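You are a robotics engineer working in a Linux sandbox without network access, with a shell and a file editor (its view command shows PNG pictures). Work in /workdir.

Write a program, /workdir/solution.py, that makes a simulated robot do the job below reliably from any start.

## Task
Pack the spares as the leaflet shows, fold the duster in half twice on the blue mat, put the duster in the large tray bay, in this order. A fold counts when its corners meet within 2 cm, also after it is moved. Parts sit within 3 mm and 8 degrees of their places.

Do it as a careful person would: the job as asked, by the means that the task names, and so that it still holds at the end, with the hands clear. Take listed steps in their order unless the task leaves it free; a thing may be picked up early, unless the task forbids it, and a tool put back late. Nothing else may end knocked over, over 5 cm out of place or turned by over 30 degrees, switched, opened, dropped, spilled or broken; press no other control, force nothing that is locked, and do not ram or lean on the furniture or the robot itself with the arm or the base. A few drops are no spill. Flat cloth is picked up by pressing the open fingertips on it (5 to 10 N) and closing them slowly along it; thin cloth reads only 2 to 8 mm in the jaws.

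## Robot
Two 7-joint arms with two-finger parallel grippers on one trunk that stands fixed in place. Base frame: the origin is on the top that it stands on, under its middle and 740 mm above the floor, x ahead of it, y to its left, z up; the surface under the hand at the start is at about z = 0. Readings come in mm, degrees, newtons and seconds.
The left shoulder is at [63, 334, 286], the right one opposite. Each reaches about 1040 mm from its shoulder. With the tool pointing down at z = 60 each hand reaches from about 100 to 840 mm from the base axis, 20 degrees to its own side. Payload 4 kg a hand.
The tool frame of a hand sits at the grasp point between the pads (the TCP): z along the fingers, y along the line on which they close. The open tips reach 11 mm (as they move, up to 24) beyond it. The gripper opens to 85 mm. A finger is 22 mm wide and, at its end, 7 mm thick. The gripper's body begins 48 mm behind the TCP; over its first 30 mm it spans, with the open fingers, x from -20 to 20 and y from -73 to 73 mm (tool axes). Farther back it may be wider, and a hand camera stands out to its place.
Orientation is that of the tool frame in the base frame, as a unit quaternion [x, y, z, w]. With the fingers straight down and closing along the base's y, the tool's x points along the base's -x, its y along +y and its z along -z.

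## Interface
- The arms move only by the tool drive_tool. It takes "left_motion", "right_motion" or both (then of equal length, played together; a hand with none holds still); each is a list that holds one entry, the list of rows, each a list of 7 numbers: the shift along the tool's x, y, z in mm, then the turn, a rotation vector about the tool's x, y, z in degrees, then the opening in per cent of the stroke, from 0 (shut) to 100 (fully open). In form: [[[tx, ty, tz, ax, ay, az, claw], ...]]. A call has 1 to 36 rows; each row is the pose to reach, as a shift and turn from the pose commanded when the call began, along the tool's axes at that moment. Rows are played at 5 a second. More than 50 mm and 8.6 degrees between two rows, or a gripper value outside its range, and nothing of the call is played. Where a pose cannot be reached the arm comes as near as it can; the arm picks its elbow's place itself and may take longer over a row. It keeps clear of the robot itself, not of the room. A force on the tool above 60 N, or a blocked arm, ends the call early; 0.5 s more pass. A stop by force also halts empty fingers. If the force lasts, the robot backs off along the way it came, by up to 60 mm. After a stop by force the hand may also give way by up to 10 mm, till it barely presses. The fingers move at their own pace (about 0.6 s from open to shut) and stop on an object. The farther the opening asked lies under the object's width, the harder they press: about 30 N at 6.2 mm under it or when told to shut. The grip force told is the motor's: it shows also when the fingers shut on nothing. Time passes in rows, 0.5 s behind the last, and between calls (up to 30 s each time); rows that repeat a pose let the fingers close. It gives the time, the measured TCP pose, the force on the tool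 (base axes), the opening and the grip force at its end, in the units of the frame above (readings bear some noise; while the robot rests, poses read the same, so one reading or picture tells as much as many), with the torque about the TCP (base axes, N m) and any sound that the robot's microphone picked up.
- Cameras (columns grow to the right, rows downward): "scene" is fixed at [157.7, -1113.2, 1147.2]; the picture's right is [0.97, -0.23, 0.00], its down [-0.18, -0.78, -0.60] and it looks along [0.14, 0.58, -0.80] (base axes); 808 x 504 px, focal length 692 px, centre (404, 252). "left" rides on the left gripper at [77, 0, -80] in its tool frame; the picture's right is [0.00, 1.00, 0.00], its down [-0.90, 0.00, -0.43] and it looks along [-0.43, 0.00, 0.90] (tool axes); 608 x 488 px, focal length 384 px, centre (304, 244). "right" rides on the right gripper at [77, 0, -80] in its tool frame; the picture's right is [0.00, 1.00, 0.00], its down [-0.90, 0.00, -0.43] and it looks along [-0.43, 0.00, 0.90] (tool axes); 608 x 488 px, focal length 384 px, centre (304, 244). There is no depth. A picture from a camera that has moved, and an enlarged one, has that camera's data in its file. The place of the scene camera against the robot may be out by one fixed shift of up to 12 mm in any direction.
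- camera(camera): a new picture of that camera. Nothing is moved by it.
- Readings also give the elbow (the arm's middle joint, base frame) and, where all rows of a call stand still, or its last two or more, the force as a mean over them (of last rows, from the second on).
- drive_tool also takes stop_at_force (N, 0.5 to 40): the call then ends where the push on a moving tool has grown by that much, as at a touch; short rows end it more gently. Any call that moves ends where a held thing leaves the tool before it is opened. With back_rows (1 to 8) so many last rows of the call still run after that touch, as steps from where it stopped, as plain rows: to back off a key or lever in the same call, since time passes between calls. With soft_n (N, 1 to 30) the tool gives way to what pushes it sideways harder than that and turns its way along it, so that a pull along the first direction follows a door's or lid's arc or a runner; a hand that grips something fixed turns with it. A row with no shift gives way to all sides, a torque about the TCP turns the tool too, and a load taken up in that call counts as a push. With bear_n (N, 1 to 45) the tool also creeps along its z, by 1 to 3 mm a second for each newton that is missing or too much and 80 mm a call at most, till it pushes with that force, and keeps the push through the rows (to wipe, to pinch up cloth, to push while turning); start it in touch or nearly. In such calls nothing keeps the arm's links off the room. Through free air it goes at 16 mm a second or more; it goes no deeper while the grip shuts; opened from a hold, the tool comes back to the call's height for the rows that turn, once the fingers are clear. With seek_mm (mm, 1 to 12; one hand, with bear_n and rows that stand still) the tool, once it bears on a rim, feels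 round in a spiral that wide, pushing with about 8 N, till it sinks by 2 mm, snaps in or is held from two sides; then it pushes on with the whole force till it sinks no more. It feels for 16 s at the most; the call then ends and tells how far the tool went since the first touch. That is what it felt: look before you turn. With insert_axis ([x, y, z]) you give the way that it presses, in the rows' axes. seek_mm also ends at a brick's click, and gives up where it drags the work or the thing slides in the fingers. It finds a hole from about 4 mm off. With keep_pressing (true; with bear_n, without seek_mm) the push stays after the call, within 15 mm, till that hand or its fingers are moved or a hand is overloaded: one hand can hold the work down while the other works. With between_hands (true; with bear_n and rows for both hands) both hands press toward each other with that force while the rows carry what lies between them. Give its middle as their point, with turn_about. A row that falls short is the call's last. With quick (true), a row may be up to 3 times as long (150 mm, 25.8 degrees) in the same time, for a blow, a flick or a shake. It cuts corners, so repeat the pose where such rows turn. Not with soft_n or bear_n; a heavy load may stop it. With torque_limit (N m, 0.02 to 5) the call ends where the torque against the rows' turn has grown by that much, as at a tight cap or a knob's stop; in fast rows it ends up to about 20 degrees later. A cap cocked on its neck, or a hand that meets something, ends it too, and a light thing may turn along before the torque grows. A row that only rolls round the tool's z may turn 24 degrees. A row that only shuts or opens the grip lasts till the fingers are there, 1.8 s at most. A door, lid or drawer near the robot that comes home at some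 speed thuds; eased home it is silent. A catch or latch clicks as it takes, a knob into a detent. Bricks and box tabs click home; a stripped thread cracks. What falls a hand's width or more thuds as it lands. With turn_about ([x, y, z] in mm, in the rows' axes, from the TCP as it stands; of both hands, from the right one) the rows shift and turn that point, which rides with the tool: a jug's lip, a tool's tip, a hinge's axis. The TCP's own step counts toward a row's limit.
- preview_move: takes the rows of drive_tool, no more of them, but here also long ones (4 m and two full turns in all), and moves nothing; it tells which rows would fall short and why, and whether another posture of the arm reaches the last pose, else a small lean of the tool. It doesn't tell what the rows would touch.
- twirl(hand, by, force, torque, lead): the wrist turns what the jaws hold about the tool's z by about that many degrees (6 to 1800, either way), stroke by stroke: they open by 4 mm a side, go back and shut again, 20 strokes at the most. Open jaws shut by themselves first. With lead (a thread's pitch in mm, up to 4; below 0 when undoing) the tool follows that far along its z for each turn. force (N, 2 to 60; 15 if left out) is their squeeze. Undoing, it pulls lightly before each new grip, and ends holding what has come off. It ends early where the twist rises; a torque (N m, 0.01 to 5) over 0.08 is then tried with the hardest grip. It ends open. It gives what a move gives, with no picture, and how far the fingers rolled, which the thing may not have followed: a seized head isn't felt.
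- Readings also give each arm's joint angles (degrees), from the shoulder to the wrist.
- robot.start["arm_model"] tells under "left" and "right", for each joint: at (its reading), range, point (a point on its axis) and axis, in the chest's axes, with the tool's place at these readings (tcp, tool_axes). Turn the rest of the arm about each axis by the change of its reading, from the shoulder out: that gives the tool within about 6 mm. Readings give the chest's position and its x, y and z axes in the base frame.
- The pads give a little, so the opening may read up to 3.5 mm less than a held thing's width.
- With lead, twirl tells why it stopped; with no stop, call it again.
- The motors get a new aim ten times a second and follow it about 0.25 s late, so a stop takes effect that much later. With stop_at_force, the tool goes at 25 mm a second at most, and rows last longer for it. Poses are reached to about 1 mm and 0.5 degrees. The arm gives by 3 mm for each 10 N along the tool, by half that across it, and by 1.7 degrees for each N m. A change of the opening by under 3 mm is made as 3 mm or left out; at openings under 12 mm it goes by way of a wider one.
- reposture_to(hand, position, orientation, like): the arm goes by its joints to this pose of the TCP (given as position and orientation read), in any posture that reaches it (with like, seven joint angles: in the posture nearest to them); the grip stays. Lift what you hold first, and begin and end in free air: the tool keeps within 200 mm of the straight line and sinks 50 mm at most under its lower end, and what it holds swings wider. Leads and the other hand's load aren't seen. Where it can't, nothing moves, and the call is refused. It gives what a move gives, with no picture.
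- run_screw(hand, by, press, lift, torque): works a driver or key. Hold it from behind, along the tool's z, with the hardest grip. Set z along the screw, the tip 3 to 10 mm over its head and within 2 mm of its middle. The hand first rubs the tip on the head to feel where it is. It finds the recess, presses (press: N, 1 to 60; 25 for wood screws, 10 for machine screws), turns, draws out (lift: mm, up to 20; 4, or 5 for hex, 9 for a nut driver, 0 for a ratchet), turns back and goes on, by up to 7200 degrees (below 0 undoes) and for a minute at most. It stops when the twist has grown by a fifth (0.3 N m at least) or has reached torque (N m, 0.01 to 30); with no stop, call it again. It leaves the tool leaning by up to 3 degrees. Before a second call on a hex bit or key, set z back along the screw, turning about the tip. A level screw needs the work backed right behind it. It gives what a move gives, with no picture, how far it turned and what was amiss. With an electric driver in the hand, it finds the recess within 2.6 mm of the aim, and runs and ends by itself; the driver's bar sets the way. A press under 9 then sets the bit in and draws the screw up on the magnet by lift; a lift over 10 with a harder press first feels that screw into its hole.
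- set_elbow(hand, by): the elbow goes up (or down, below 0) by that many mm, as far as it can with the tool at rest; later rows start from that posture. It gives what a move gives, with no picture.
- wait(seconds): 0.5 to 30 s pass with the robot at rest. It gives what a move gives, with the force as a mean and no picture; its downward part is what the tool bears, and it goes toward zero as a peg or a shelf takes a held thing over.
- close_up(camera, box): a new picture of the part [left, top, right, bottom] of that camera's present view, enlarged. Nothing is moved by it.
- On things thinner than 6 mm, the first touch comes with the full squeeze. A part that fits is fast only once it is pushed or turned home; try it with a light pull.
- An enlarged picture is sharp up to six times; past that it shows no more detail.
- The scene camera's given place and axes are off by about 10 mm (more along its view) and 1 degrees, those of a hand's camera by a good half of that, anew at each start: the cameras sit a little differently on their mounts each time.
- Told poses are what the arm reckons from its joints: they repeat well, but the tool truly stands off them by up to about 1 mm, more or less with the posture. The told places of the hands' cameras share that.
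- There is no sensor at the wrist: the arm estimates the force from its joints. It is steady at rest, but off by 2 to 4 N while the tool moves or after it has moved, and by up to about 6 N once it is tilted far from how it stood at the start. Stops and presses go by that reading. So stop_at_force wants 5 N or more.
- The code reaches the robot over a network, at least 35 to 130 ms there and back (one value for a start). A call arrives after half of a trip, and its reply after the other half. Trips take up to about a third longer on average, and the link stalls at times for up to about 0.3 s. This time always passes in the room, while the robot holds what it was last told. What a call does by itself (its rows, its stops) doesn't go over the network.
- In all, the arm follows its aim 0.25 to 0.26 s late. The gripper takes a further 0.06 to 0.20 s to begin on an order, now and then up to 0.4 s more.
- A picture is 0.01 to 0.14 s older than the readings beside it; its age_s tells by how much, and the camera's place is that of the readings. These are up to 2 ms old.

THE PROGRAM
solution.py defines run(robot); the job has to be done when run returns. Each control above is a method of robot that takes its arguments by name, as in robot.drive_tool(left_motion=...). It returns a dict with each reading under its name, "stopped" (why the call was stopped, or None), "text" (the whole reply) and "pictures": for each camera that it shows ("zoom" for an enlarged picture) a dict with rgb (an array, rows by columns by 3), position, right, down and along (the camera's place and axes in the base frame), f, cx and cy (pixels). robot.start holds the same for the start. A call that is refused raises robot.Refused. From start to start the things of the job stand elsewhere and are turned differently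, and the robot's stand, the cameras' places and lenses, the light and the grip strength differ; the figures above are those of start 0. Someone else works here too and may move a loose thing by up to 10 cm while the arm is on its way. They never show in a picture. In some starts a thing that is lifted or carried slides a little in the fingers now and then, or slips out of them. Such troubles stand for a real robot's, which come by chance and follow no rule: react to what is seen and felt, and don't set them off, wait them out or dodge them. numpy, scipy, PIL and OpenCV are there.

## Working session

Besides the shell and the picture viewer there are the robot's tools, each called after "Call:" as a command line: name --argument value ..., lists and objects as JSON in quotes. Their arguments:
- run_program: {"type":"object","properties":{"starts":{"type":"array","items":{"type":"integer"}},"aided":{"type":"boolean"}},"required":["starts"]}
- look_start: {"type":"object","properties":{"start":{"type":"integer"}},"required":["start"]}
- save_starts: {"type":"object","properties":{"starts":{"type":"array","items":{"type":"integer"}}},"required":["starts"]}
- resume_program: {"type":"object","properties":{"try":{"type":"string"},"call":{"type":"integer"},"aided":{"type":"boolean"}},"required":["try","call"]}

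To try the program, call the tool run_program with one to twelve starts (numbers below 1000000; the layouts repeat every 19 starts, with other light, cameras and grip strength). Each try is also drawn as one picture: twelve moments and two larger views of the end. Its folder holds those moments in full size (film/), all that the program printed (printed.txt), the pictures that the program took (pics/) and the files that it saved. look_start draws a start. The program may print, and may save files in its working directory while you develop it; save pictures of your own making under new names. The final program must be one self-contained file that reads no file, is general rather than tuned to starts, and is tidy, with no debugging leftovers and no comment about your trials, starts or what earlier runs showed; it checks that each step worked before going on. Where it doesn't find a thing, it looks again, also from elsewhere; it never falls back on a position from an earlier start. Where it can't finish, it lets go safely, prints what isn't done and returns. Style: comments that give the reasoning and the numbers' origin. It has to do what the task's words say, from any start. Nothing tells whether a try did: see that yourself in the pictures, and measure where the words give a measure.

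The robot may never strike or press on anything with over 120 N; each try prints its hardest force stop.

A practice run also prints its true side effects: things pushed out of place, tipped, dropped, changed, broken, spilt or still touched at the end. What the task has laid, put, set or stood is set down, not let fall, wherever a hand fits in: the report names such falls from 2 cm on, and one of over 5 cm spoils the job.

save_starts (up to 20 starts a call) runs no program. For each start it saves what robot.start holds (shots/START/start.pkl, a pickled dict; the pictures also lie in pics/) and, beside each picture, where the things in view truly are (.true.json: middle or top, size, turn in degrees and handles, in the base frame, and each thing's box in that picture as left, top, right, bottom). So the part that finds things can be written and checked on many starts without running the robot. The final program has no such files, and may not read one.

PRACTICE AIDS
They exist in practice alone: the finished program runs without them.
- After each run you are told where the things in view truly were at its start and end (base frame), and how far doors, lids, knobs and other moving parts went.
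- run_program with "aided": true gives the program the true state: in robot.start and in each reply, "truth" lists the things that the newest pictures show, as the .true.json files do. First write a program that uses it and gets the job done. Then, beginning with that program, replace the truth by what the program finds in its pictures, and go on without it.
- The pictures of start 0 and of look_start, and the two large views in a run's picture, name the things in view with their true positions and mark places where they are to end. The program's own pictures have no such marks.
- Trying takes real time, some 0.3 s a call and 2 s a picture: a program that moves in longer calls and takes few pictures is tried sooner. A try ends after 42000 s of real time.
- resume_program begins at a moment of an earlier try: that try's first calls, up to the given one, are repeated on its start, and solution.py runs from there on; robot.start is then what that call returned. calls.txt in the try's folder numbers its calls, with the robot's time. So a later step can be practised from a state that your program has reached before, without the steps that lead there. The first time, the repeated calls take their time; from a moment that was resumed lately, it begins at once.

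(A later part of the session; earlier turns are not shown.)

```bash
cd /workdir && ls && wc -l dev/src/*.py dev/main.py && cat solution.py
```

```text
dev
pics
runs
shots
solution.py
start0
tmp
   118 dev/src/a_head.py
   312 dev/src/b_see.py
   184 dev/src/c_move.py
   108 dev/src/d_bench.py
   422 dev/src/e_pack.py
   153 dev/src/f_outline.py
   598 dev/src/g_fold.py
    49 dev/src/z_run.py
  1944 dev/main.py
  3888 total
import sys; sys.path.insert(0,'/workdir/dev')
import st, dv
def run(robot):
    n=dv.start_no()
    st.once(robot,pack=1,draw=(14,20)[n%2],lead=(0,10)[n//2%2],pin=int(n%3>0))
```

```bash
cd /workdir && cat dev/st.py && cat dev/build.sh && cat dev/src/z_run.py && cat dev/f.sh
```

```text
"""dev: statistics harness for whole cloth runs (truth at each snap, corners listed top layer first)"""
import sys; sys.path.insert(0,'/workdir/dev')
from ex import *
ORD=[None]; B=[None]; SV0=[]; SIDES=['turned']
def corners(r=None):
    t=cl.TRUTH[0] if r is None else next((t for t in r.get('truth',[]) if t['name']=='duster'),None)
    return np.array(t['own_corners']) if t and 'own_corners' in t else None
def text(C):
    if C is None: return ''
    b=B[0]; C=C if ORD[0] is None else C[ORD[0]]
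    return show(np.c_[b.mat.local(C),C[:,2]])
def snap(name,s):
    b=B[0]
    if isinstance(s,View):
        C=corners(); name=name.strip()
        if C is not None and ORD[0] is not None and name in('tip','corner') and cl.spread_of(C)<60:
            keep(s.plan(s.rgb,Frame(C.mean(0),b.mat.yaw+90),10,64,.4)[40:280,:320],f'{dv.start_no()}:{dv.CALLS[0]} {name} {cl.spread_of(C):.0f}')
        elif name=='raised': keep(s.rgb,f'{dv.start_no()}:{dv.CALLS[0]} {name}')
        return text(C)
    if name.strip() in('measure','APART','FLAT','lower'): return text(corners())
    if name.strip() in SIDES:
        if not SV0: SV0.append(View(b.robot.camera(camera='scene')['pictures']['scene']))
        h='left' if name.strip() in('turned','taken') else 'right'
        x,y=SV0[0].project(at_height(b.arms.measured(h).place-40*b.mat.u,20)); r=b.robot.close_up(camera='scene',box=[int(x-80),int(y-60),int(x+80),int(y+60)])
        keep(r['pictures']['zoom']['rgb'],f'{dv.start_no()}:{dv.CALLS[0]} '+name); return text(corners(r))
    return text(corners(b.robot.camera(camera='scene'))) if cl.TRUTH[0] else ''
_fold_once=Folder.fold_once
def fold_once(s,quad,*a):
    C=corners()
    if C is not None: ORD[0]=[int(np.linalg.norm(C-quad[k],axis=1).argmin()) for k in(3,0,1,2)]
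    dv.log(' FLAT',round(s.arms.now['time_s']),text(C)); pickle.dump(ORD[0],open('ord.pkl','wb'))
    return _fold_once(s,quad,*a)
import pickle
Folder.fold_once=fold_once
def attach(b,run=None):
    B[0]=b; dv.SNAP[0]=snap; dv.QUIET=True
    if run: ORD[0]=pickle.load(open(f'/workdir/runs/{run}/ord.pkl','rb')); pickle.dump(ORD[0],open('ord.pkl','wb'))
def whole(robot,pack=True,**p):
    """the real program, with logging"""
    main.P.update(p); init=main.Bench.__init__
    def hook(s,r): init(s,r); attach(s)
    main.Bench.__init__=hook
    if pack: return main.run(robot)
    b=Bench(robot); b.get_bearings()
    try: main.fold_and_stow(b,None); print('done')
    except Trouble as t: print(t)


def once(robot,**p):
    """cloth only; fold 1 is repeated once if need be, and whatever comes of fold 2 is stowed"""
    main.P.update(p); main.ROUNDS=9; b=Bench(robot); attach(b); b.get_bearings(); F=Folder(b); turned=[]
    if p.get('pack'):
        try: Packer(b).pack_all(); print('packed',round(b.arms.now['time_s']))
        except Trouble as t: print('PACK FAILED',t); main.clear_hands(b)
    _m=F.fold_twice
    def m(*a): r=_m(*a); r and turned.append(1); return r
    F.fold_twice=m
    try:
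        for k in range(p.get("tries",1)):
            d=F.fold(45)
            if turned: break
            dv.log(' REDO',round(b.arms.now['time_s']))
        else: return
        ok=F.stow(); dv.log(' STOWED',ok)
        if ok: F.apart('right',b.tray(*BAY_CENTRE)); dv.log(' IN BAY',F.in_bay())
    except Trouble as t: print(t)
_measure=Folder.measure
def measure(s,hand,place,height,length):
    o,q=_measure(s,hand,place,height,length)
    if length>200 and o.area: keep(o.view.plan(o.view.rgb,Frame(place,s.mat.yaw+90),8,160,1)[40:280],f'{dv.start_no()}:{dv.CALLS[0]} half')
    if hand=='right' and o.area: keep(o.view.rgb[:330,84:524],f'{dv.start_no()}:{dv.CALLS[0]} bay')
    return o,q
Folder.measure=measure
#!/bin/bash
cat /workdir/dev/src/*.py > /workdir/dev/main.py


# --------------------------------------------------------------------------- the job

def log(*words, show=False, snap=0, once=0):
    pass


def fold_and_stow(bench, packer):
    """Begin again from the open duster until it lies in the bay with its corners together."""
    folder = Folder(bench)
    for on_mat, in_bay in LIMITS:
        if folder.fold(on_mat) < on_mat:
            if packer and not packer.sits(SPARES[-1]):
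                packer.misplaced()   # finds the tray anew
            if folder.stow() and folder.in_bay() and folder.apart("right", bench.tray(*BAY_CENTRE)) < in_bay:
                return
        log(" REDO", round(bench.arms.now["time_s"]))
    raise Trouble("the duster does not lie in the bay with its corners together")


def clear_hands(bench):
    """Set down whatever a hand still holds, and take both out of the way."""
    arms = bench.arms
    for hand in HANDS:
        if arms.width(hand) > 1.0 and arms.now[hand + "_grip_force"] > 6:
            arms.touch(hand, max(arms.aim[hand].place[2] - 30, 1), 6)
            arms.jaws(3, **{hand: min(arms.width(hand) + 20, STROKE)})
        arms.lift(HOVER, hand)
    for hand in HANDS:
        bench.park(hand)


def run(robot):
    bench = Bench(robot)
    packer = Packer(bench)
    undone = "the spares are not packed, and the duster is not folded or put away"
    try:
        bench.get_bearings()
        packer.pack_all()
        undone = "the duster is not folded and put away"
        fold_and_stow(bench, packer)
        undone = "the spares are not all in place"
        if wrong := packer.misplaced():
            raise Trouble(f"the {wrong[0].name} has left its holder")
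        print("Done: the spares are packed, and the folded duster lies in the bay.")
    except (Trouble, robot.Refused) as trouble:
        print(f"Not done: {undone} ({trouble}).")
    clear_hands(bench)
#!/bin/bash
# fold part of the logs
for d in /workdir/runs/$1; do echo == $(basename $d) $(tail -2 $d/printed.txt | cut -c1-200); awk '/FLAT/{on=1} /REDO/{print; on=0} on' $d/log.txt | grep -Ev " truth|pinched| held|${2:-zzzz}" | sed 's/  */ /g' | cut -c1-${3:-140}; done
```

```bash
cd /workdir && sed -n 1,330p dev/src/g_fold.py
```

```text
# --------------------------------------------------------------------------- the duster

CLOTH_TOP = MAT_TOP + 2.0
# Mat coordinates that leave room for both hands between the trunk, the right arm's foot, the leaflet and the tray.
RIGHT_HEM, NEAR_HEM, FAR_HEM, OPEN_HEM = 160.0, -65.0, 205.0, 180.0
LAYER = 0.85    # thickness of the cloth under a pressing finger
PINCH = 45.0    # opening from which flat cloth is gathered
INSET = 18.0    # from a corner to the middle of the fingers that hold it
OTHER = {"left": "right", "right": "left"}
ABREAST, WIDEST = 195.0, 285.0   # least and greatest distance of the hands side by side


class Folder:
    """Spreads the duster, folds it and lays it in the bay."""

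    def __init__(self, bench):
        self.bench, self.arms, self.mat = bench, bench.arms, bench.mat
        self.yaw = self.mat.yaw + 180   # jaws across the line between the hands, cameras toward the tray
        self.sure = []                  # places known to be the cloth's own corners
        self.used = []                  # places where it was last held
        self.drawn = None               # the way that it was last drawn over the mat

    # ---- looking

    def view_of(self, hand, place, height):
        """The outline from right above `place`. The camera is tipped so that it shows above the fingers."""
        pose = Pose.looking(at_height(place, 0) - self.mat.u * height * np.tan(np.radians(13)),
                            height / np.cos(np.radians(13)), self.yaw, 13)
        return Outline(self.bench.look(hand, pose), CLOTH_TOP)

    def survey(self, place=None):
        """The whole outline, wherever the duster has got to."""
        mat = self.mat
        place = mat(0, 70) if place is None else place
        self.bench.park("right")
        for hand, place in (("left", place), ("left", mat(-120, 120)), ("right", mat(300, 0)), ("left", mat(20, 250))):
            if hand == "right":
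                self.bench.park("left")
            outline = self.view_of(hand, place, 540)
            if outline.area and not outline.whole and np.hypot(*(outline.middle - place)[:2]) > 40:
                outline = self.view_of(hand, outline.middle, 560)
            if outline.area:
                return outline
            self.bench.park(hand)
        raise Trouble("the duster was not found")

    # ---- taking hold

    def reach(self, hand, tips, yaw, gap=0.0, way=None):
        """The pose with the fingertips at `tips`, leaning toward `way` as much as the arm needs. By
        default that is along the fingers' width, so that both of them touch."""
        if way is None:
            way = heading(yaw) * np.sign(heading(yaw) @ (SHOULDER[hand] - tips))
        pose = Pose.of_tips(tips, yaw, 0 * UP, gap)
        for _ in range(3):
            pose = Pose.of_tips(tips, yaw, Pose(pose.place, yaw).eased(hand, way).lean, gap)
        return pose

    def strain(self, hand, grip):
        """How awkward a grip is, from 0 on; infinite if the hand would be too near the tray's walls or the leaflet."""
        (u, v), in_tray = self.mat.local(grip.place), self.bench.tray.local(grip.place)
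        lean = np.linalg.norm(grip.lean)
        clear = u < 188 and v < (220 if u > -20 else 300) or hand == "right" and np.all(abs(in_tray - BAY_CENTRE) < (72, 58))
        if not clear or lean > 36 or np.hypot(*grip.place[:2]) < 80:
            return np.inf
        return lean / 100 + max(abs(grip.yaw - 110) - 60, 0) / 200

    def corner_grip(self, hand, outline, corner, toward, inset=INSET):
        """Jaws across the hem that runs from this corner toward the other hand, the outer finger off the cloth."""
        hem = unit(sum(corner.edges)) if corner.angle < 60 else max(corner.edges, key=lambda edge: edge @ toward)
        hem = hem if hem @ toward > 0.7 else toward
        frame = Frame(corner.place, bearing(hem))
        along, across = frame.local(outline.points).T
        under = across[(abs(along - inset) < 8) & (abs(across) < 45)]
        side = np.sign(frame.v @ (outline.middle - corner.place))
        # 6 mm inside the hem; a tip that is narrower than the jaws is taken by its middle.
        if len(under) == 0:
            offset = 0.0
        elif np.ptp(under) > 6 and (abs(along - inset)[abs(across) < 45] < 2).sum() > 5 and np.ptp(under) < 34:
            offset = (under.max() + under.min()) / 2
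        else:
            offset = side * (np.percentile(side * under, 15) + 6)
        yaw = bearing(hem if hand == "left" else -hem) + 180
        return self.reach(hand, frame(inset, offset, CLOTH_TOP), 135 + wrap(yaw - 135), PINCH)

    def holding(self, *hands):
        return all(self.arms.width(hand) > 1.0 for hand in hands)   # empty jaws read 0

    def pinch(self, grips):
        """Press the open fingertips on the cloth and shut them slowly."""
        arms = self.arms
        if not arms.go(**{hand: grip.shifted(85 * UP) for hand, grip in grips.items()}):
            return False
        arms.go(15.0, **{hand: grip.shifted(18 * UP) for hand, grip in grips.items()})
        for hand in grips:
            for _ in range(2):
                if arms.force(hand)[2] < 3.5:
                    arms.touch(hand, arms.aim[hand].place[2] - grips[hand].place[2] + 9)
        for _ in range(3):   # cloth that slides from under a finger ends the call, as if it had been dropped
            wide = max(arms.width(hand) for hand in grips)
            if wide < 13 or arms.play({hand: [arms.aim[hand].but(gap=gap) for gap in closing(wide)] for hand in grips}, bear_n=7):
                break
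        log("  pinched", *[(h[0], round(arms.measured(h).place[2]), arms.width(h)) for h in grips])
        return self.holding(*grips)

    def let_go(self, *hands, gap=36.0):
        self.arms.jaws(3, **{hand: gap for hand in hands})
        self.arms.lift(130, *hands, step=15.0)

    def ready(self):
        """Poses from which the hands can get to any grips side by side."""
        return {"left": Pose(self.mat(-80, 100, 220), self.yaw), "right": Pose(self.mat(160, 100, 220), self.yaw)}

    def abreast(self, us, path):
        """Poses that take the fingertips of the hands, each at its u, along a path of (v, z)."""
        return {hand: [self.reach(hand, self.mat(u, v, z), self.yaw, way=-self.mat.v) for v, z in path] for hand, u in us.items()}

    def track(self, us, path, step=20.0):
        return self.arms.go(step, -self.mat.v, **self.abreast(us, path))

    def raising(self, grips, us, z):
        """Poses from two grips up to the height z over the mat's middle. The hands swing round each
        other, since on straight lines they could come too close."""
        starts = {hand: grip.shifted(60 * UP).but(gap=0.0) for hand, grip in grips.items()}
        ends = self.abreast(us, [(100, z)])
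        rows = {hand: [starts[hand]] for hand in HANDS}
        for t in (0.25, 0.5, 0.75, 1.0):
            left, right = (starts[hand].toward(ends[hand][0], t) for hand in HANDS)
            line = right.place - left.place
            apart = unit(line) * max(us["right"] - us["left"] - np.linalg.norm(line), 0) / 2
            rows["left"].append(left.shifted(-apart).eased("left"))
            rows["right"].append(right.shifted(apart).eased("right"))
        return rows

    @staticmethod
    def stations(grips, beyond):
        """The hands' u that keep their distance, with `beyond` mm of cloth outside the right one."""
        span = min(np.hypot(*(grips["right"].place - grips["left"].place)[:2]), WIDEST)
        return {"left": RIGHT_HEM - beyond - span, "right": RIGHT_HEM - beyond}

    # ---- spreading

    def rate(self, corner):
        def among(places):
            return any(np.hypot(*(corner.place - p)[:2]) < 35 for p in places)
        return corner.clean + 0.2 * (corner.angle < 100) + 0.4 * among(self.sure) - 0.3 * among(self.used)

    def best_pair(self, outline):
        """The two places most likely to be the ends of one hem, and the grips for them; None if there are none."""
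        plans, longest = [], DUSTER + 30 if outline.area > 0.6 * DUSTER ** 2 else np.inf   # opposite corners would halve it
        for left, right in outline.pairs():
            span = np.linalg.norm(right.place - left.place)
            toward = unit(right.place - left.place)
            # The arms can cross only a little. Two doubled corners would just keep the folds between them.
            if ABREAST + 2 * INSET < span < longest and toward[1] < 0.5 and max(left.clean, right.clean) > 0.55:
                # A grip creases the corner beside it. Once the duster is open, they are taken as far off as there is room for.
                inset = min((span - ABREAST) / 2, 2 * INSET if outline.area > 0.85 * DUSTER ** 2 else INSET)
                grips = {"left": self.corner_grip("left", outline, left, toward, inset),
                         "right": self.corner_grip("right", outline, right, -toward, inset)}
                merit = self.rate(left) + self.rate(right) - sum(self.strain(*g) for g in grips.items())
                merit += (span < DUSTER + 15) * (0.3 + 0.5 * outline.straight(left.place, right.place))
                if outline.area > 0.85 * DUSTER ** 2:   # from the far side it is laid out best, with the fingers plumb
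                    merit += 0.4 * (min(self.mat.local(c.place)[1] for c in (left, right)) > 130)
                plans.append((merit, (left, right), grips, inset + right.short))
        for merit, pair, grips, overhang in sorted((p for p in plans if p[0] > -np.inf), key=lambda plan: -plan[0])[:8]:
            up = self.raising(grips, self.stations(grips, overhang), 290)
            if self.arms.can({hand: [self.ready()[hand], grip.shifted(85 * UP), grip] + up[hand] for hand, grip in grips.items()}):
                log(" pair", merit, *[c.clean for c in pair], *[c.short for c in pair], *[self.mat.local(g.place) for g in grips.values()],
                    *[round(g.yaw) for g in grips.values()], np.linalg.norm(grips["right"].lean))
                return pair, grips, overhang
            log(" cannot", merit, *[self.mat.local(g.place) for g in grips.values()])
        return None

    def lay_out(self, beyond, onward, stretch):
        """Hang the duster from both hands and lay it out toward the far (1) or near (-1) side of the mat."""
        mat, arms = self.mat, self.arms
        us = self.stations(arms.aim, beyond)
        arms.go(25.0, **self.raising(arms.aim, us, 290))
        if not self.holding(*HANDS):
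            return self.go_on_singly()
        room = us["left"] - (us["right"] - WIDEST)
        if stretch and room > 15:
            # A stop at 5 N comes some 15 mm after the cloth is taut, as the arms give.
            arms.go(5.0, left=arms.aim["left"].shifted(-room * mat.u), stop_at_force=5)
            us["left"] = min(us["left"], mat.local(arms.aim["left"].place)[0] + 15)
            log("  taut", us["right"] - us["left"], arms.now["stopped"] and "stop", arms.force("left") @ mat.u)
        first, last = (NEAR_HEM - 22, FAR_HEM - 22) if onward > 0 else (FAR_HEM + 5, NEAR_HEM + 8)
        # Some 245 mm hang below the fingers. The hands go a little farther than that, so that it ends up taut.
        for path, step in (([(first, 290), (first, 262)], 25.0), ([(last - 70 * onward, 70), (last, 12)], 15.0)):
            if not self.holding(*HANDS) or not self.track(us, path, step):
                return self.go_on_singly()
        log("  held", arms.width("left"), arms.width("right"))
        self.let_go(*HANDS)
        self.used = [mat(us["left"] - INSET, last + 15 * onward), mat(RIGHT_HEM, last + 15 * onward)]
        self.drawn = onward * mat.v

    def go_on_singly(self):
        """One of two hands has lost the duster: the other still has to lay it down."""
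        hand = max(HANDS, key=self.arms.width)
        log("  singly", hand, self.arms.width(hand))
        self.let_go(OTHER[hand])
        self.bench.park(OTHER[hand])
        if self.holding(hand):
            self.trail(hand)
        self.let_go(hand)

    def hang_out(self, outline, pair, grips, overhang):
        left, right = (corner.place for corner in pair)
        # It leaves the jaws cleanly only if it trails on the side where it lay when they took it. That matters
        # when these are surely its corners; if not, it is laid outward, where its next ones are best reached.
        beyond = np.cross(right - left, outline.middle - left)[2] > 0
        onward = -1 if beyond and min(self.rate(c) for c in pair) > P["natural"] else 1
        self.arms.go(**self.ready())
        self.sure, self.used = [], [left, right]
        if self.pinch(grips):
            self.lay_out(overhang, onward, stretch=not outline.straight(left, right))
        else:
            self.let_go(*HANDS)

    def drag_out(self, outline):
        """Begin afresh: hang the duster from one hand, by its top layer."""
        plans = []
        for corner in outline.corners():
            inward = unit(sum(corner.edges))
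            for hand in HANDS:
                for depth in (40, 70):
                    grip = self.reach(hand, corner.place + depth * inward, 135 + wrap(bearing(inward) - 45, 180), PINCH)
                    plans.append((self.rate(corner) - self.strain(hand, grip) - (hand == "right") - depth / 30, hand, grip, corner))
        for merit, hand, grip, corner in sorted(plans, key=lambda plan: -plan[0]):
            self.bench.park(OTHER[hand])
            if merit > -np.inf and self.arms.can({hand: [grip.shifted(85 * UP), grip]}):
                log(" drag", hand, self.mat.local(grip.place), grip.yaw)
                self.sure, self.used = [], [corner.place]
                if not (self.pinch({hand: grip}) and self.trail(hand)):
                    self.let_go(hand)
                return
        raise Trouble("the duster lies where it can't be picked up")

    def trail(self, hand):
        """Draw the hanging duster out along the mat. What trails farthest is a corner. Hung from that
        as well, it shows the next corners. True if it has been let go."""
        mat, arms = self.mat, self.arms
        start, end = (mat(130, 60, 365), mat(-140, 180, 40)) if hand == "left" else (mat(-90, 130, 400), mat(150, 110, 40))
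        arms.lift(250 if hand == "left" else 400, hand, step=25.0)
        for place, step in ((start, 25.0), (end, 20.0)):
            if self.holding(hand):
                arms.go(step, **{hand: Pose(place, self.yaw)})
        self.used, self.drawn = [], unit(at_height(end - start, 0))
        if hand == "right" or not self.holding(hand):
            return False
        outline = self.view_tail()
        tail = min(outline.corners() if outline.area else [], key=lambda c: c.place @ self.drawn, default=None)
        if tail is None:
            return False
        grip = self.corner_grip("right", outline, tail, unit(at_height(end - tail.place, 0)))
        log(" tail", mat.local(grip.place), grip.yaw, np.linalg.norm(grip.lean))
        if np.hypot(*(grip.place - end)[:2]) < ABREAST - 20 or self.strain("right", grip) == np.inf or not arms.can(
                {"right": [grip.shifted(85 * UP), grip]}):
            return False
        if not self.pinch({"right": grip}):
            self.let_go("right")
            return False
        self.lay_out(INSET, 1, stretch=True)
        self.sure = self.used[1:]
        return True

    def view_tail(self):
        return Outline(self.bench.look("right", Pose.looking(self.mat(20, 100), 420, self.yaw, 20)), CLOTH_TOP)

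    def lies_flat(self, outline, limit):
        """Its corners and how short of each the cloth is, if it lies open and nothing is amiss by `limit`."""
        quad = outline.quad(self.mat.yaw)
        short, bulge = outline.misfit(quad)
        log(" flat?", outline.area / DUSTER ** 2, lengths(quad), short, bulge, once=1)
        if outline.whole and outline.area > 0.88 * DUSTER ** 2 and max(*short, bulge - 12, *abs(lengths(quad) - DUSTER - 1) - 3) < limit:
            return quad, short
        return None, short

    def straighten(self, outline):
        """Of a duster that lies open but for its corners: get those out, be they folded over or tucked under."""
        for mend, least in ((self.sweep_out, 15), (self.roll_out, 8), (self.untuck, 9), (self.roll_out, 9)):
            quad, short = self.lies_flat(outline, 45)
            if quad is None:
                break
            faults = [(quad[k], outward(quad, k), short[k]) for k in np.flatnonzero(short >= least)]
            if mend == self.untuck and self.drawn is not None:   # the hem that was held may be tucked under as a whole
                for k, j in ((k, j) for k in np.flatnonzero(short < least) for j in (k ^ 1, 3 - k)):
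                    way, lack = unit(quad[k] - quad[j]), DUSTER + 1 - np.linalg.norm(quad[k] - quad[j])
                    if way @ self.drawn > 0.8 and 11 < lack < 30:
                        faults.append((quad[k] + 20 * unit(quad[j ^ 2] - quad[k]), way, max(lack, 14)))
            for fault in faults:
                mend(*fault, 1)
            outline = self.survey(quad.mean(axis=0)) if faults else outline
        return outline

    def part_tails(self, outline):
        """Doubled over, it trails two corners, one on the other, just where a finger has to press. Draw the
        upper one back; or, if that turns out to be the longer one, farther out. Gives the new outline."""
        tail = outline.farthest(-self.drawn)
        inward = unit(at_height(outline.middle - tail, 0))
        self.draw(tail + 68 * inward, 45 * inward, 2)
        outline = self.survey()
        if ((shorter := outline.farthest(-self.drawn)) - tail) @ inward > 12:
            self.draw(shorter + 35 * inward, -75 * inward, 2)
            outline = self.survey()
        return outline

    def spread(self):
        """Lay the duster out again and again, each time by its best corners, until it lies flat. Gives its corners."""
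        best, stale, self.used, self.drawn = 1.0, 2, [], None   # heaped or folded, it is first hung from one hand
        for rounds in range(ROUNDS):
            outline = self.straighten(self.survey())
            if (quad := self.lies_flat(outline, 8 + rounds / 2)[0]) is not None:   # a curl that stays is put up with in the end
                return quad
            open_part = outline.area / DUSTER ** 2
            if self.drawn is not None:   # what trails farthest lies farthest from the hands, and of a square that is a corner
                outline = self.part_tails(outline) if 0.33 < open_part < 0.6 else outline
                self.sure, self.drawn = self.sure + [outline.farthest(-self.drawn)], None
            best, stale = (open_part, 0) if open_part > min(best + 0.08, 0.8) else (best, stale + 1)
            if stale < 2 and (plan := self.best_pair(outline)) is not None:
                self.hang_out(outline, *plan)
            else:
                self.drag_out(outline)
                best, stale = 0.0, 0
        raise Trouble("the duster could not be spread flat")

    # ---- smoothing
```

```bash
cd /workdir && sed -n 330,600p dev/src/g_fold.py
```

```text
    def pressing(self, hand, place, yaw, layers, height):
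        """The pose of the shut fingers at this height over where they would press that many layers flat."""
        in_tray = np.all(abs(self.bench.tray.local(place)) < TRAY_HALF)
        floor = TRAY_FLOOR if in_tray else MAT_TOP * (abs(self.mat.local(place)).max() < MAT_HALF + 6)
        lean = np.linalg.norm(self.reach(hand, at_height(place, floor), yaw, way=-self.mat.v).lean)
        touch = floor + LAYER * layers + 7 * np.sin(np.radians(lean))   # leaning, they touch with an edge
        return self.reach(hand, at_height(place, touch + height), yaw, way=-self.mat.v)

    def work(self, way, poses, step, *yaws):
        """With whichever hand can, and its jaws along `way` if it can: go through poses(hand, yaw), the first
        and last of which are in free air."""
        square = sorted((y for y in bearing(way) + (-90, 90, 270, 450) if -25 < y < 295), key=lambda y: abs(y - 130))
        for hand in HANDS:
            for yaw in (*square, *yaws):
                rows = poses(hand, yaw)
                if self.strain(hand, rows[len(rows) // 2]) == np.inf:
                    continue
                self.bench.park(OTHER[hand])
                above = rows[0].shifted(45 * UP)
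                if self.arms.can({hand: [above, rows[2], rows[-2]]}):
                    self.arms.go(**{hand: [above, rows[0]]})
                    self.arms.go(step, -self.mat.v, **{hand: rows[1:]})
                    # On the near side the hand is under the other arm, and has to come out before it can rise.
                    above = rows[-1].shifted(45 * UP)
                    self.arms.go(**{hand: [above, above.shifted(max(70 - self.mat.local(above.place)[1], 0) * self.mat.v)]})
                    return
        log("  no stroke")

    def stroke(self, origin, way, layers, path, step):
        """Take the shut fingers of either hand along a path of (distance from `origin` along `way`, height).
        The arm gives 3 mm at 10 N, so that a height of -1 presses lightly and one of -3 firmly."""
        path = (path[0][0], 25), *path, (path[-1][0], 25)
        self.work(way, lambda hand, yaw: [self.pressing(hand, origin + d * way, yaw, layers, z) for d, z in path], step, self.yaw)

    def roll_out(self, corner, way, short, layers):
        """Pat toward a corner in low hops. The hops lift a dog-ear over, and the pats take out its crease.
        A plain stroke would not do: the cloth clings to the fingers and pleats ahead of them."""
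        reach = max(2 * short + 15, 37)
        stops, hop = np.linspace(-reach, -4, int(reach / 12) + 1, retstep=True)
        path = [(d + ahead, z) for d in stops for ahead, z in ((0, 6), (0, 2), (0, -3), (0, -3), (0, 2.5), (hop / 2, 6))]
        self.stroke(corner, way, layers, path[:-1], 8.0)
        log("  rolled", short, snap=1)

    def pat(self, start, end, count, layers):
        """Press straight down at so many places from `start` to `end`."""
        stops = np.linspace(0, np.linalg.norm(end - start), count)
        self.stroke(start, unit(end - start), layers, [(d, z) for d in stops for z in (25, 8, -3, -3, 25)][1:-1], 20.0)
        log("  patted", snap=1)

    def smooth(self, pin, way, layers, above):
        """Hold the cloth down at `pin` with one finger and spread the other along `way`, that far `above` it.
        5 mm above, it rolls out a hem that lies curled back; lower, it irons a fold."""
        path = [(14, 25), (14, 4), *((gap, -2) for gap in np.linspace(14, STROKE, 13)), (STROKE, -2), (STROKE, 25)]
        self.work(way, lambda hand, yaw: [astride(at_height(pin, MAT_TOP + LAYER * layers + z), way, yaw, gap, above) for gap, z in path], 11.0)
        log("  smoothed", snap=1)

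    def sweep_out(self, corner, way, short, layers):
        """Roll out a large curl, which would rather push the whole duster along than open."""
        self.smooth(corner - max(2 * short + 30, 92) * way, way, layers, 5.0)

    def untuck(self, corner, way, short, layers):
        """Press on a corner that is tucked under and draw it inward: its tip clings to what is below and comes
        out behind the fingers. Then step back onto the tip and draw it out to its place."""
        on, off = -0.9 * short - 7, -2.9 * short - 11
        self.stroke(corner, way, layers, [(on, 2), (on, -1), (on, -1), (off, -1), (off, -1), (off, 5), (off + short, 5),
                                          (off + short, -2), (off + short, -2), (-7, -1), (-7, -3), (-7, -3)], 4.0)
        log("  untucked", short, snap=1)

    def draw(self, start, way, layers):
        """Move the top layer by one finger. The others stay, as the mat holds better than cloth on cloth."""
        by = np.linalg.norm(way)
        self.stroke(start, way / by, layers, [(0, 8), (0, 2), (0, -1), (0, -1), (by, -1), (by, -1)], 8.0)

    def corner(self, hand, quad, k):
        """A close look at the right (0) or left (1) open corner of a stack: where the top layer's corner
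        is, and the one that shows farthest from it."""
        self.bench.park(OTHER[hand])
        frame = Frame(quad[k], bearing(outward(quad, k)) - 45)
        view = self.bench.look(hand, Pose.looking(frame(-50, -20) if k else frame(-38, -38), 230, self.yaw + 45 + 45 * k, 19))
        top, other = (frame(*p) for p in layers_at(view, frame))
        log("  corner", k, self.mat.local(quad[k]), self.mat.local(top), self.mat.local(other), snap=view)
        return top, other

    # ---- folding

    def fold_once(self, quad):
        """Lift it by its midline, so that both halves hang equally long, and lay them toward the near side."""
        ends = []
        for far, near in (quad[[0, 3]], quad[[1, 2]]):
            # What a side lacks is creased up at the hem that was last held.
            way, lack = unit(far - near), max(DUSTER + 1 - np.linalg.norm(far - near), 0)
            ends.append((far + near) / 2 + way * lack / 2 * (0 if self.drawn is None else round(self.drawn @ way)))
        along = unit(ends[0] - ends[1])
        yaw = 135 + wrap(bearing(along) + 45)
        self.arms.go(**self.ready())
        if self.pinch({"left": self.reach("left", ends[1] + 35 * along, yaw, PINCH), "right": self.reach("right", ends[0] - 35 * along, yaw, PINCH)}):
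            us = self.stations(self.arms.aim, P["beyond"])
            self.arms.go(15.0, **self.raising(self.arms.aim, us, 166))
            self.track(us, [(FAR_HEM, 166)])
            # The hems are swept along the mat before they bear weight, so that none of them is left curled ahead.
            self.track(us, [(FAR_HEM - 5, 128), (160, 114), (115, 85), (70, 40), (35, 12)], 12.0)
            log("  held", self.arms.width("left"), self.arms.width("right"))
        self.let_go(*HANDS, gap=34.0)

    def take_edge(self, hand, edge, inward, yaw, layers, draw=0.0, ease=0):
        """Take all layers at an edge, where a pinch would gather only the top one. One finger presses on them and
        draws the top layer inward by `draw`. Then the other comes down on the mat and shoves the edge up to the
        first. Gives how far from the edge they are held, or None."""
        arms, high, depths = self.arms, LAYER * layers, P["depths"]

        def pose(inner, gap, level, z):   # the hand rolls so that the outer finger is on that level
            tips = at_height(edge, MAT_TOP + (high + level) / 2 + z) + (inner - max(gap, 8) / 2) * inward
            return Pose.of_tips(tips, yaw, np.degrees((high - level) / (max(gap, 14) + 7)) * inward, gap)
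        # The outer finger starts 10 mm off the edge, and is 20 thick at the height of the tray's rim.
        if self.bench.tray.local(edge)[0] > -TRAY_HALF[0] - 34:
            return None
        self.bench.park(OTHER[hand])
        for depth in depths:   # enough for the layers to arch up between the fingers
            wide = depth + 10
            down = [pose(depth - draw, wide - draw, 5 * (draw > 0), z) for z in (60, 10, 3, -1, -1)]
            shut = [pose(depth, gap, 0, -1.8) for gap in (wide, *closing(wide))]
            if not arms.can({hand: [down[0], down[-1], shut[-1]]}):
                log("  no take")
                return None
            arms.go(**{hand: down[0]})
            arms.go(8.0, **{hand: down[1:]})
            if draw > 0:
                arms.go(**{hand: [pose(depth - d, wide - d, 5, -1) for d in (*np.arange(draw, 3, -4), 0, 0)]})
            if ease:
                arms.play({hand: [p for p in shut if p.gap >= ease + 3] + [pose(depth, ease, 0, -1.8)] * 2}, bear_n=10)
                log("  arched", snap=1)
                arms.play({hand: [pose(depth - P["mix"] * (ease - max(gap, 8)), gap, 0, z) for gap, z in
                                  ((ease, 1), (ease, 3), (ease - 4, 4), ((ease + 9) / 2, 5), (13, 5), (0, 5), (0, 5), (0, 5))]})
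            else:
                arms.play({hand: shut}, bear_n=10)
            arms.go(3.0, **{hand: [arms.aim[hand].but(gap=0.0).shifted(4 * UP)] * 5})
            log("  taken", depth, draw, arms.width(hand), snap=1)
            # The top layer alone, doubled, reads 2 mm. A kink that stands across the jaws keeps them from the inner layers.
            if 2.2 < arms.width(hand) < (P["jam"] if depth != depths[-1] else 99):
                return depth
            arms.go(**{hand: [pose(depth, gap, 0, 0) for gap in (14, 25, 40, 55, wide)]})
            arms.lift(110, hand)
            draw = 0.0
        return None

    def fold_twice(self, outline, quad, shift):
        """Turn the right end over onto the left one like a page. The top layer's corners lie `shift` to the
        right of the bottom one's. False if it wasn't got hold of."""
        arms, share = self.arms, 0.63   # held nearer the open side, which would otherwise trail behind
        start, end = quad[:2] + (1 - share) * DUSTER / 2 * np.cross(unit(quad[0] - quad[1]), UP)
        along = unit(end - start)
        start, yaw = outline.edge(start, along), self.yaw - 90 + wrap(bearing(along) - self.yaw)
        if (depth := self.take_edge("left", start, along, yaw, 2, max(P["draw"] + share * shift, 0))) is None:
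            return False
        held, hinge = arms.aim["left"].but(gap=0.0), at_height((start + end) / 2, 0)
        radius = (end - start) @ along / 2 - depth + P["radius"]
        # The fingers lean over with the page as far as the trunk lets them, so that the hem flops outward when they open.
        for lean in (35, 20, 5):
            arc = [Pose.of_tips(hinge - radius * np.cos(np.pi * t) * along + (8 + 10 * t + 0.8 * radius * np.sin(np.pi * t)) * UP,
                                yaw, -lean * t * along, 0.0) for t in np.linspace(0, 1, 9)[2:]]
            out = arc[-1].but(lean=-lean / 2 * along, gap=24.0)
            away = [out.shifted(45 * along + 2 * UP), out.shifted(50 * along + 60 * UP)]
            if arms.can({"left": [arc[-1].but(gap=24.0), *away]}):
                break
        arms.go(8.0, left=[held.shifted(3 * along + 15 * UP), held.shifted(18 * along + 40 * UP)])
        arms.go(12.0, left=arc)
        arms.jaws(2, left=24.0)
        arms.go(6.0, left=away)
        log("  turned", lean, snap=1)
        for t in (0.62, 0.88):
            self.smooth(t * quad[1] + (1 - t) * quad[2] - (92 if depth < 70 else 118) * along, along, 4, 5.0)
        return True

    def measure(self, hand, place, height, length):
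        """Outline and corners of the folded duster, the open right and left ones first; no corners unless it
        is half its width by this length."""
        self.bench.park(OTHER[hand])
        outline = self.view_of(hand, place, height)
        if not outline.area:
            return outline, None
        quad = outline.quad(self.mat.yaw)
        log(" measure", lengths(quad), *outline.misfit(quad), outline.whole, snap=1)
        return outline, quad if np.all(abs(lengths(quad) - (length, DUSTER / 2 + 3) * 2) < P["slack"]) else None

    def apart(self, hand, place):
        """How far the corners of the twice folded duster are from meeting, as far as they show."""
        quad = self.measure(hand, place, 330, DUSTER / 2 + 3)[1]
        if quad is None:
            return np.inf
        top, other = self.corner(hand, quad, 1)
        self.sure = [top]
        log(" APART", hand, np.linalg.norm(top - other), np.linalg.norm((top - quad[1])[:2]), snap=1)
        return max(np.linalg.norm((top - p)[:2]) for p in (other, quad[1]))

    def fold(self, limit):
        """Spread it and fold it twice. Gives how far its corners are from meeting."""
        self.fold_once(self.spread())
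        self.sure = []
        for _ in range(3):
            outline, quad = self.measure("left", self.mat(30, 95), 500, DUSTER + 6)
            if quad is None:
                break
            tops, others = map(np.array, zip(*(self.corner("left", quad, k) for k in (0, 1))))
            along, misses = unit(quad[0] - quad[1]), np.linalg.norm((tops - quad[:2])[:, :2], axis=1)
            log(" HALF", *misses, *np.linalg.norm(tops - others, axis=1), (tops - others).sum(axis=0) @ along)
            if np.linalg.norm(tops - others, axis=1).max() > min(limit, P["half"]):
                break
            if self.fold_twice(outline, quad, (tops - others).sum(axis=0) @ along):   # the bottom layer shows at one end only
                if (short := (self.corner("left", quad, 1)[0] - quad[1]) @ along) > 32:   # its hem still lies curled back
                    self.sweep_out(0.9 * quad[1] + 0.1 * quad[2], -along, short / 2, 4)
                return self.apart("left", (quad[1] + quad[2]) / 2 + DUSTER / 4 * along)
        return np.inf

    # ---- putting away

    def stow(self):
        """Take it by the second fold, which leaves its corners untouched, and lay it in the bay.
        False if it wasn't got hold of."""
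        arms, tray, share = self.arms, self.bench.tray, P["share"]
        for _ in range(2):
            outline, quad = self.measure("left", self.mat(-45, 110), 330, DUSTER / 2 + 3)
            if quad is None:
                return False
            ahead = unit(quad[0] + quad[3] - quad[1] - quad[2])
            edge = outline.edge(share * quad[0] + (1 - share) * quad[3], -ahead)
            if depth := self.take_edge("right", edge, -ahead, 135 + wrap(bearing(ahead) - 45), 4, 0, P['ease']):
                break
        else:
            return False

        def pose(place, z, way, lean=20, gap=0.0):   # the fingers point back to the cloth that trails from them
            return Pose.of_tips(at_height(place, z), 135 + wrap(bearing(way) - 45), -lean * way, gap)
        start = edge - (depth - 4) * ahead
        gate = tray(-175, -35)
        way = unit(at_height(gate - start - 25 * ahead, 0))
        arms.go(10.0, right=[pose(start + 3 * ahead, 18, ahead, 15), pose(start + 25 * ahead, 40, unit(ahead + way))])
        arms.go(15.0, right=[pose(start + 25 * ahead + 50 * way, 45, way), pose(gate - 30 * way, 50, way), pose(gate, 60, unit(way + tray.u))])
        log("  gate", arms.width("right"), snap=1)
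        path = ((-110, 62, 20), (-50, 56, 20), (0, 32, 20), (45, 12, 15))
        arms.go(12.0, right=[pose(tray(u, -64), z, tray.u, lean) for u, z, lean in path])
        log("  landed", arms.width("right"), snap=1)
        arms.jaws(3, right=40.0)
        arms.lift(120, "right")
        log("  opened", snap=1)
        self.pat(tray(25, -64), tray(60, -64), 3, 6)
        return True

    def in_bay(self):
        """Whether all of it lies within the bay's walls."""
        tray = self.bench.tray
        outline = self.view_of("right", tray(*BAY_CENTRE), 330)
        return outline.area > 0 and np.all(abs(tray.local(outline.points) - BAY_CENTRE) < BAY_HALF)


def astride(pin, way, yaw, gap, above):
    """The pose with the outside of one fingertip at `pin`, and the other finger along `way`, that far `above` it."""
    lean = np.arcsin(above / (gap + 7))
    return Pose.of_tips(pin + (gap / 2 + 7) * (np.cos(lean) * way + np.sin(lean) * UP), yaw, np.degrees(lean) * way, gap)


def closing(wide):
    """Openings for a slow pinch. Under 12 mm each step would go by way of a wider one, so the last stretch is one step."""
    return [wide, wide, wide, *np.arange(wide - 4, 12.5, -4), 0, 0, 0]


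ROUNDS = 14
LIMITS = ((30, 19), (45, 19))
P = dict(beyond=28, mix=0.5, half=21, jam=7.5, natural=0.6, radius=7, draw=19, share=0.5, slack=18, depths=(61, 74, 67), ease=27)
```

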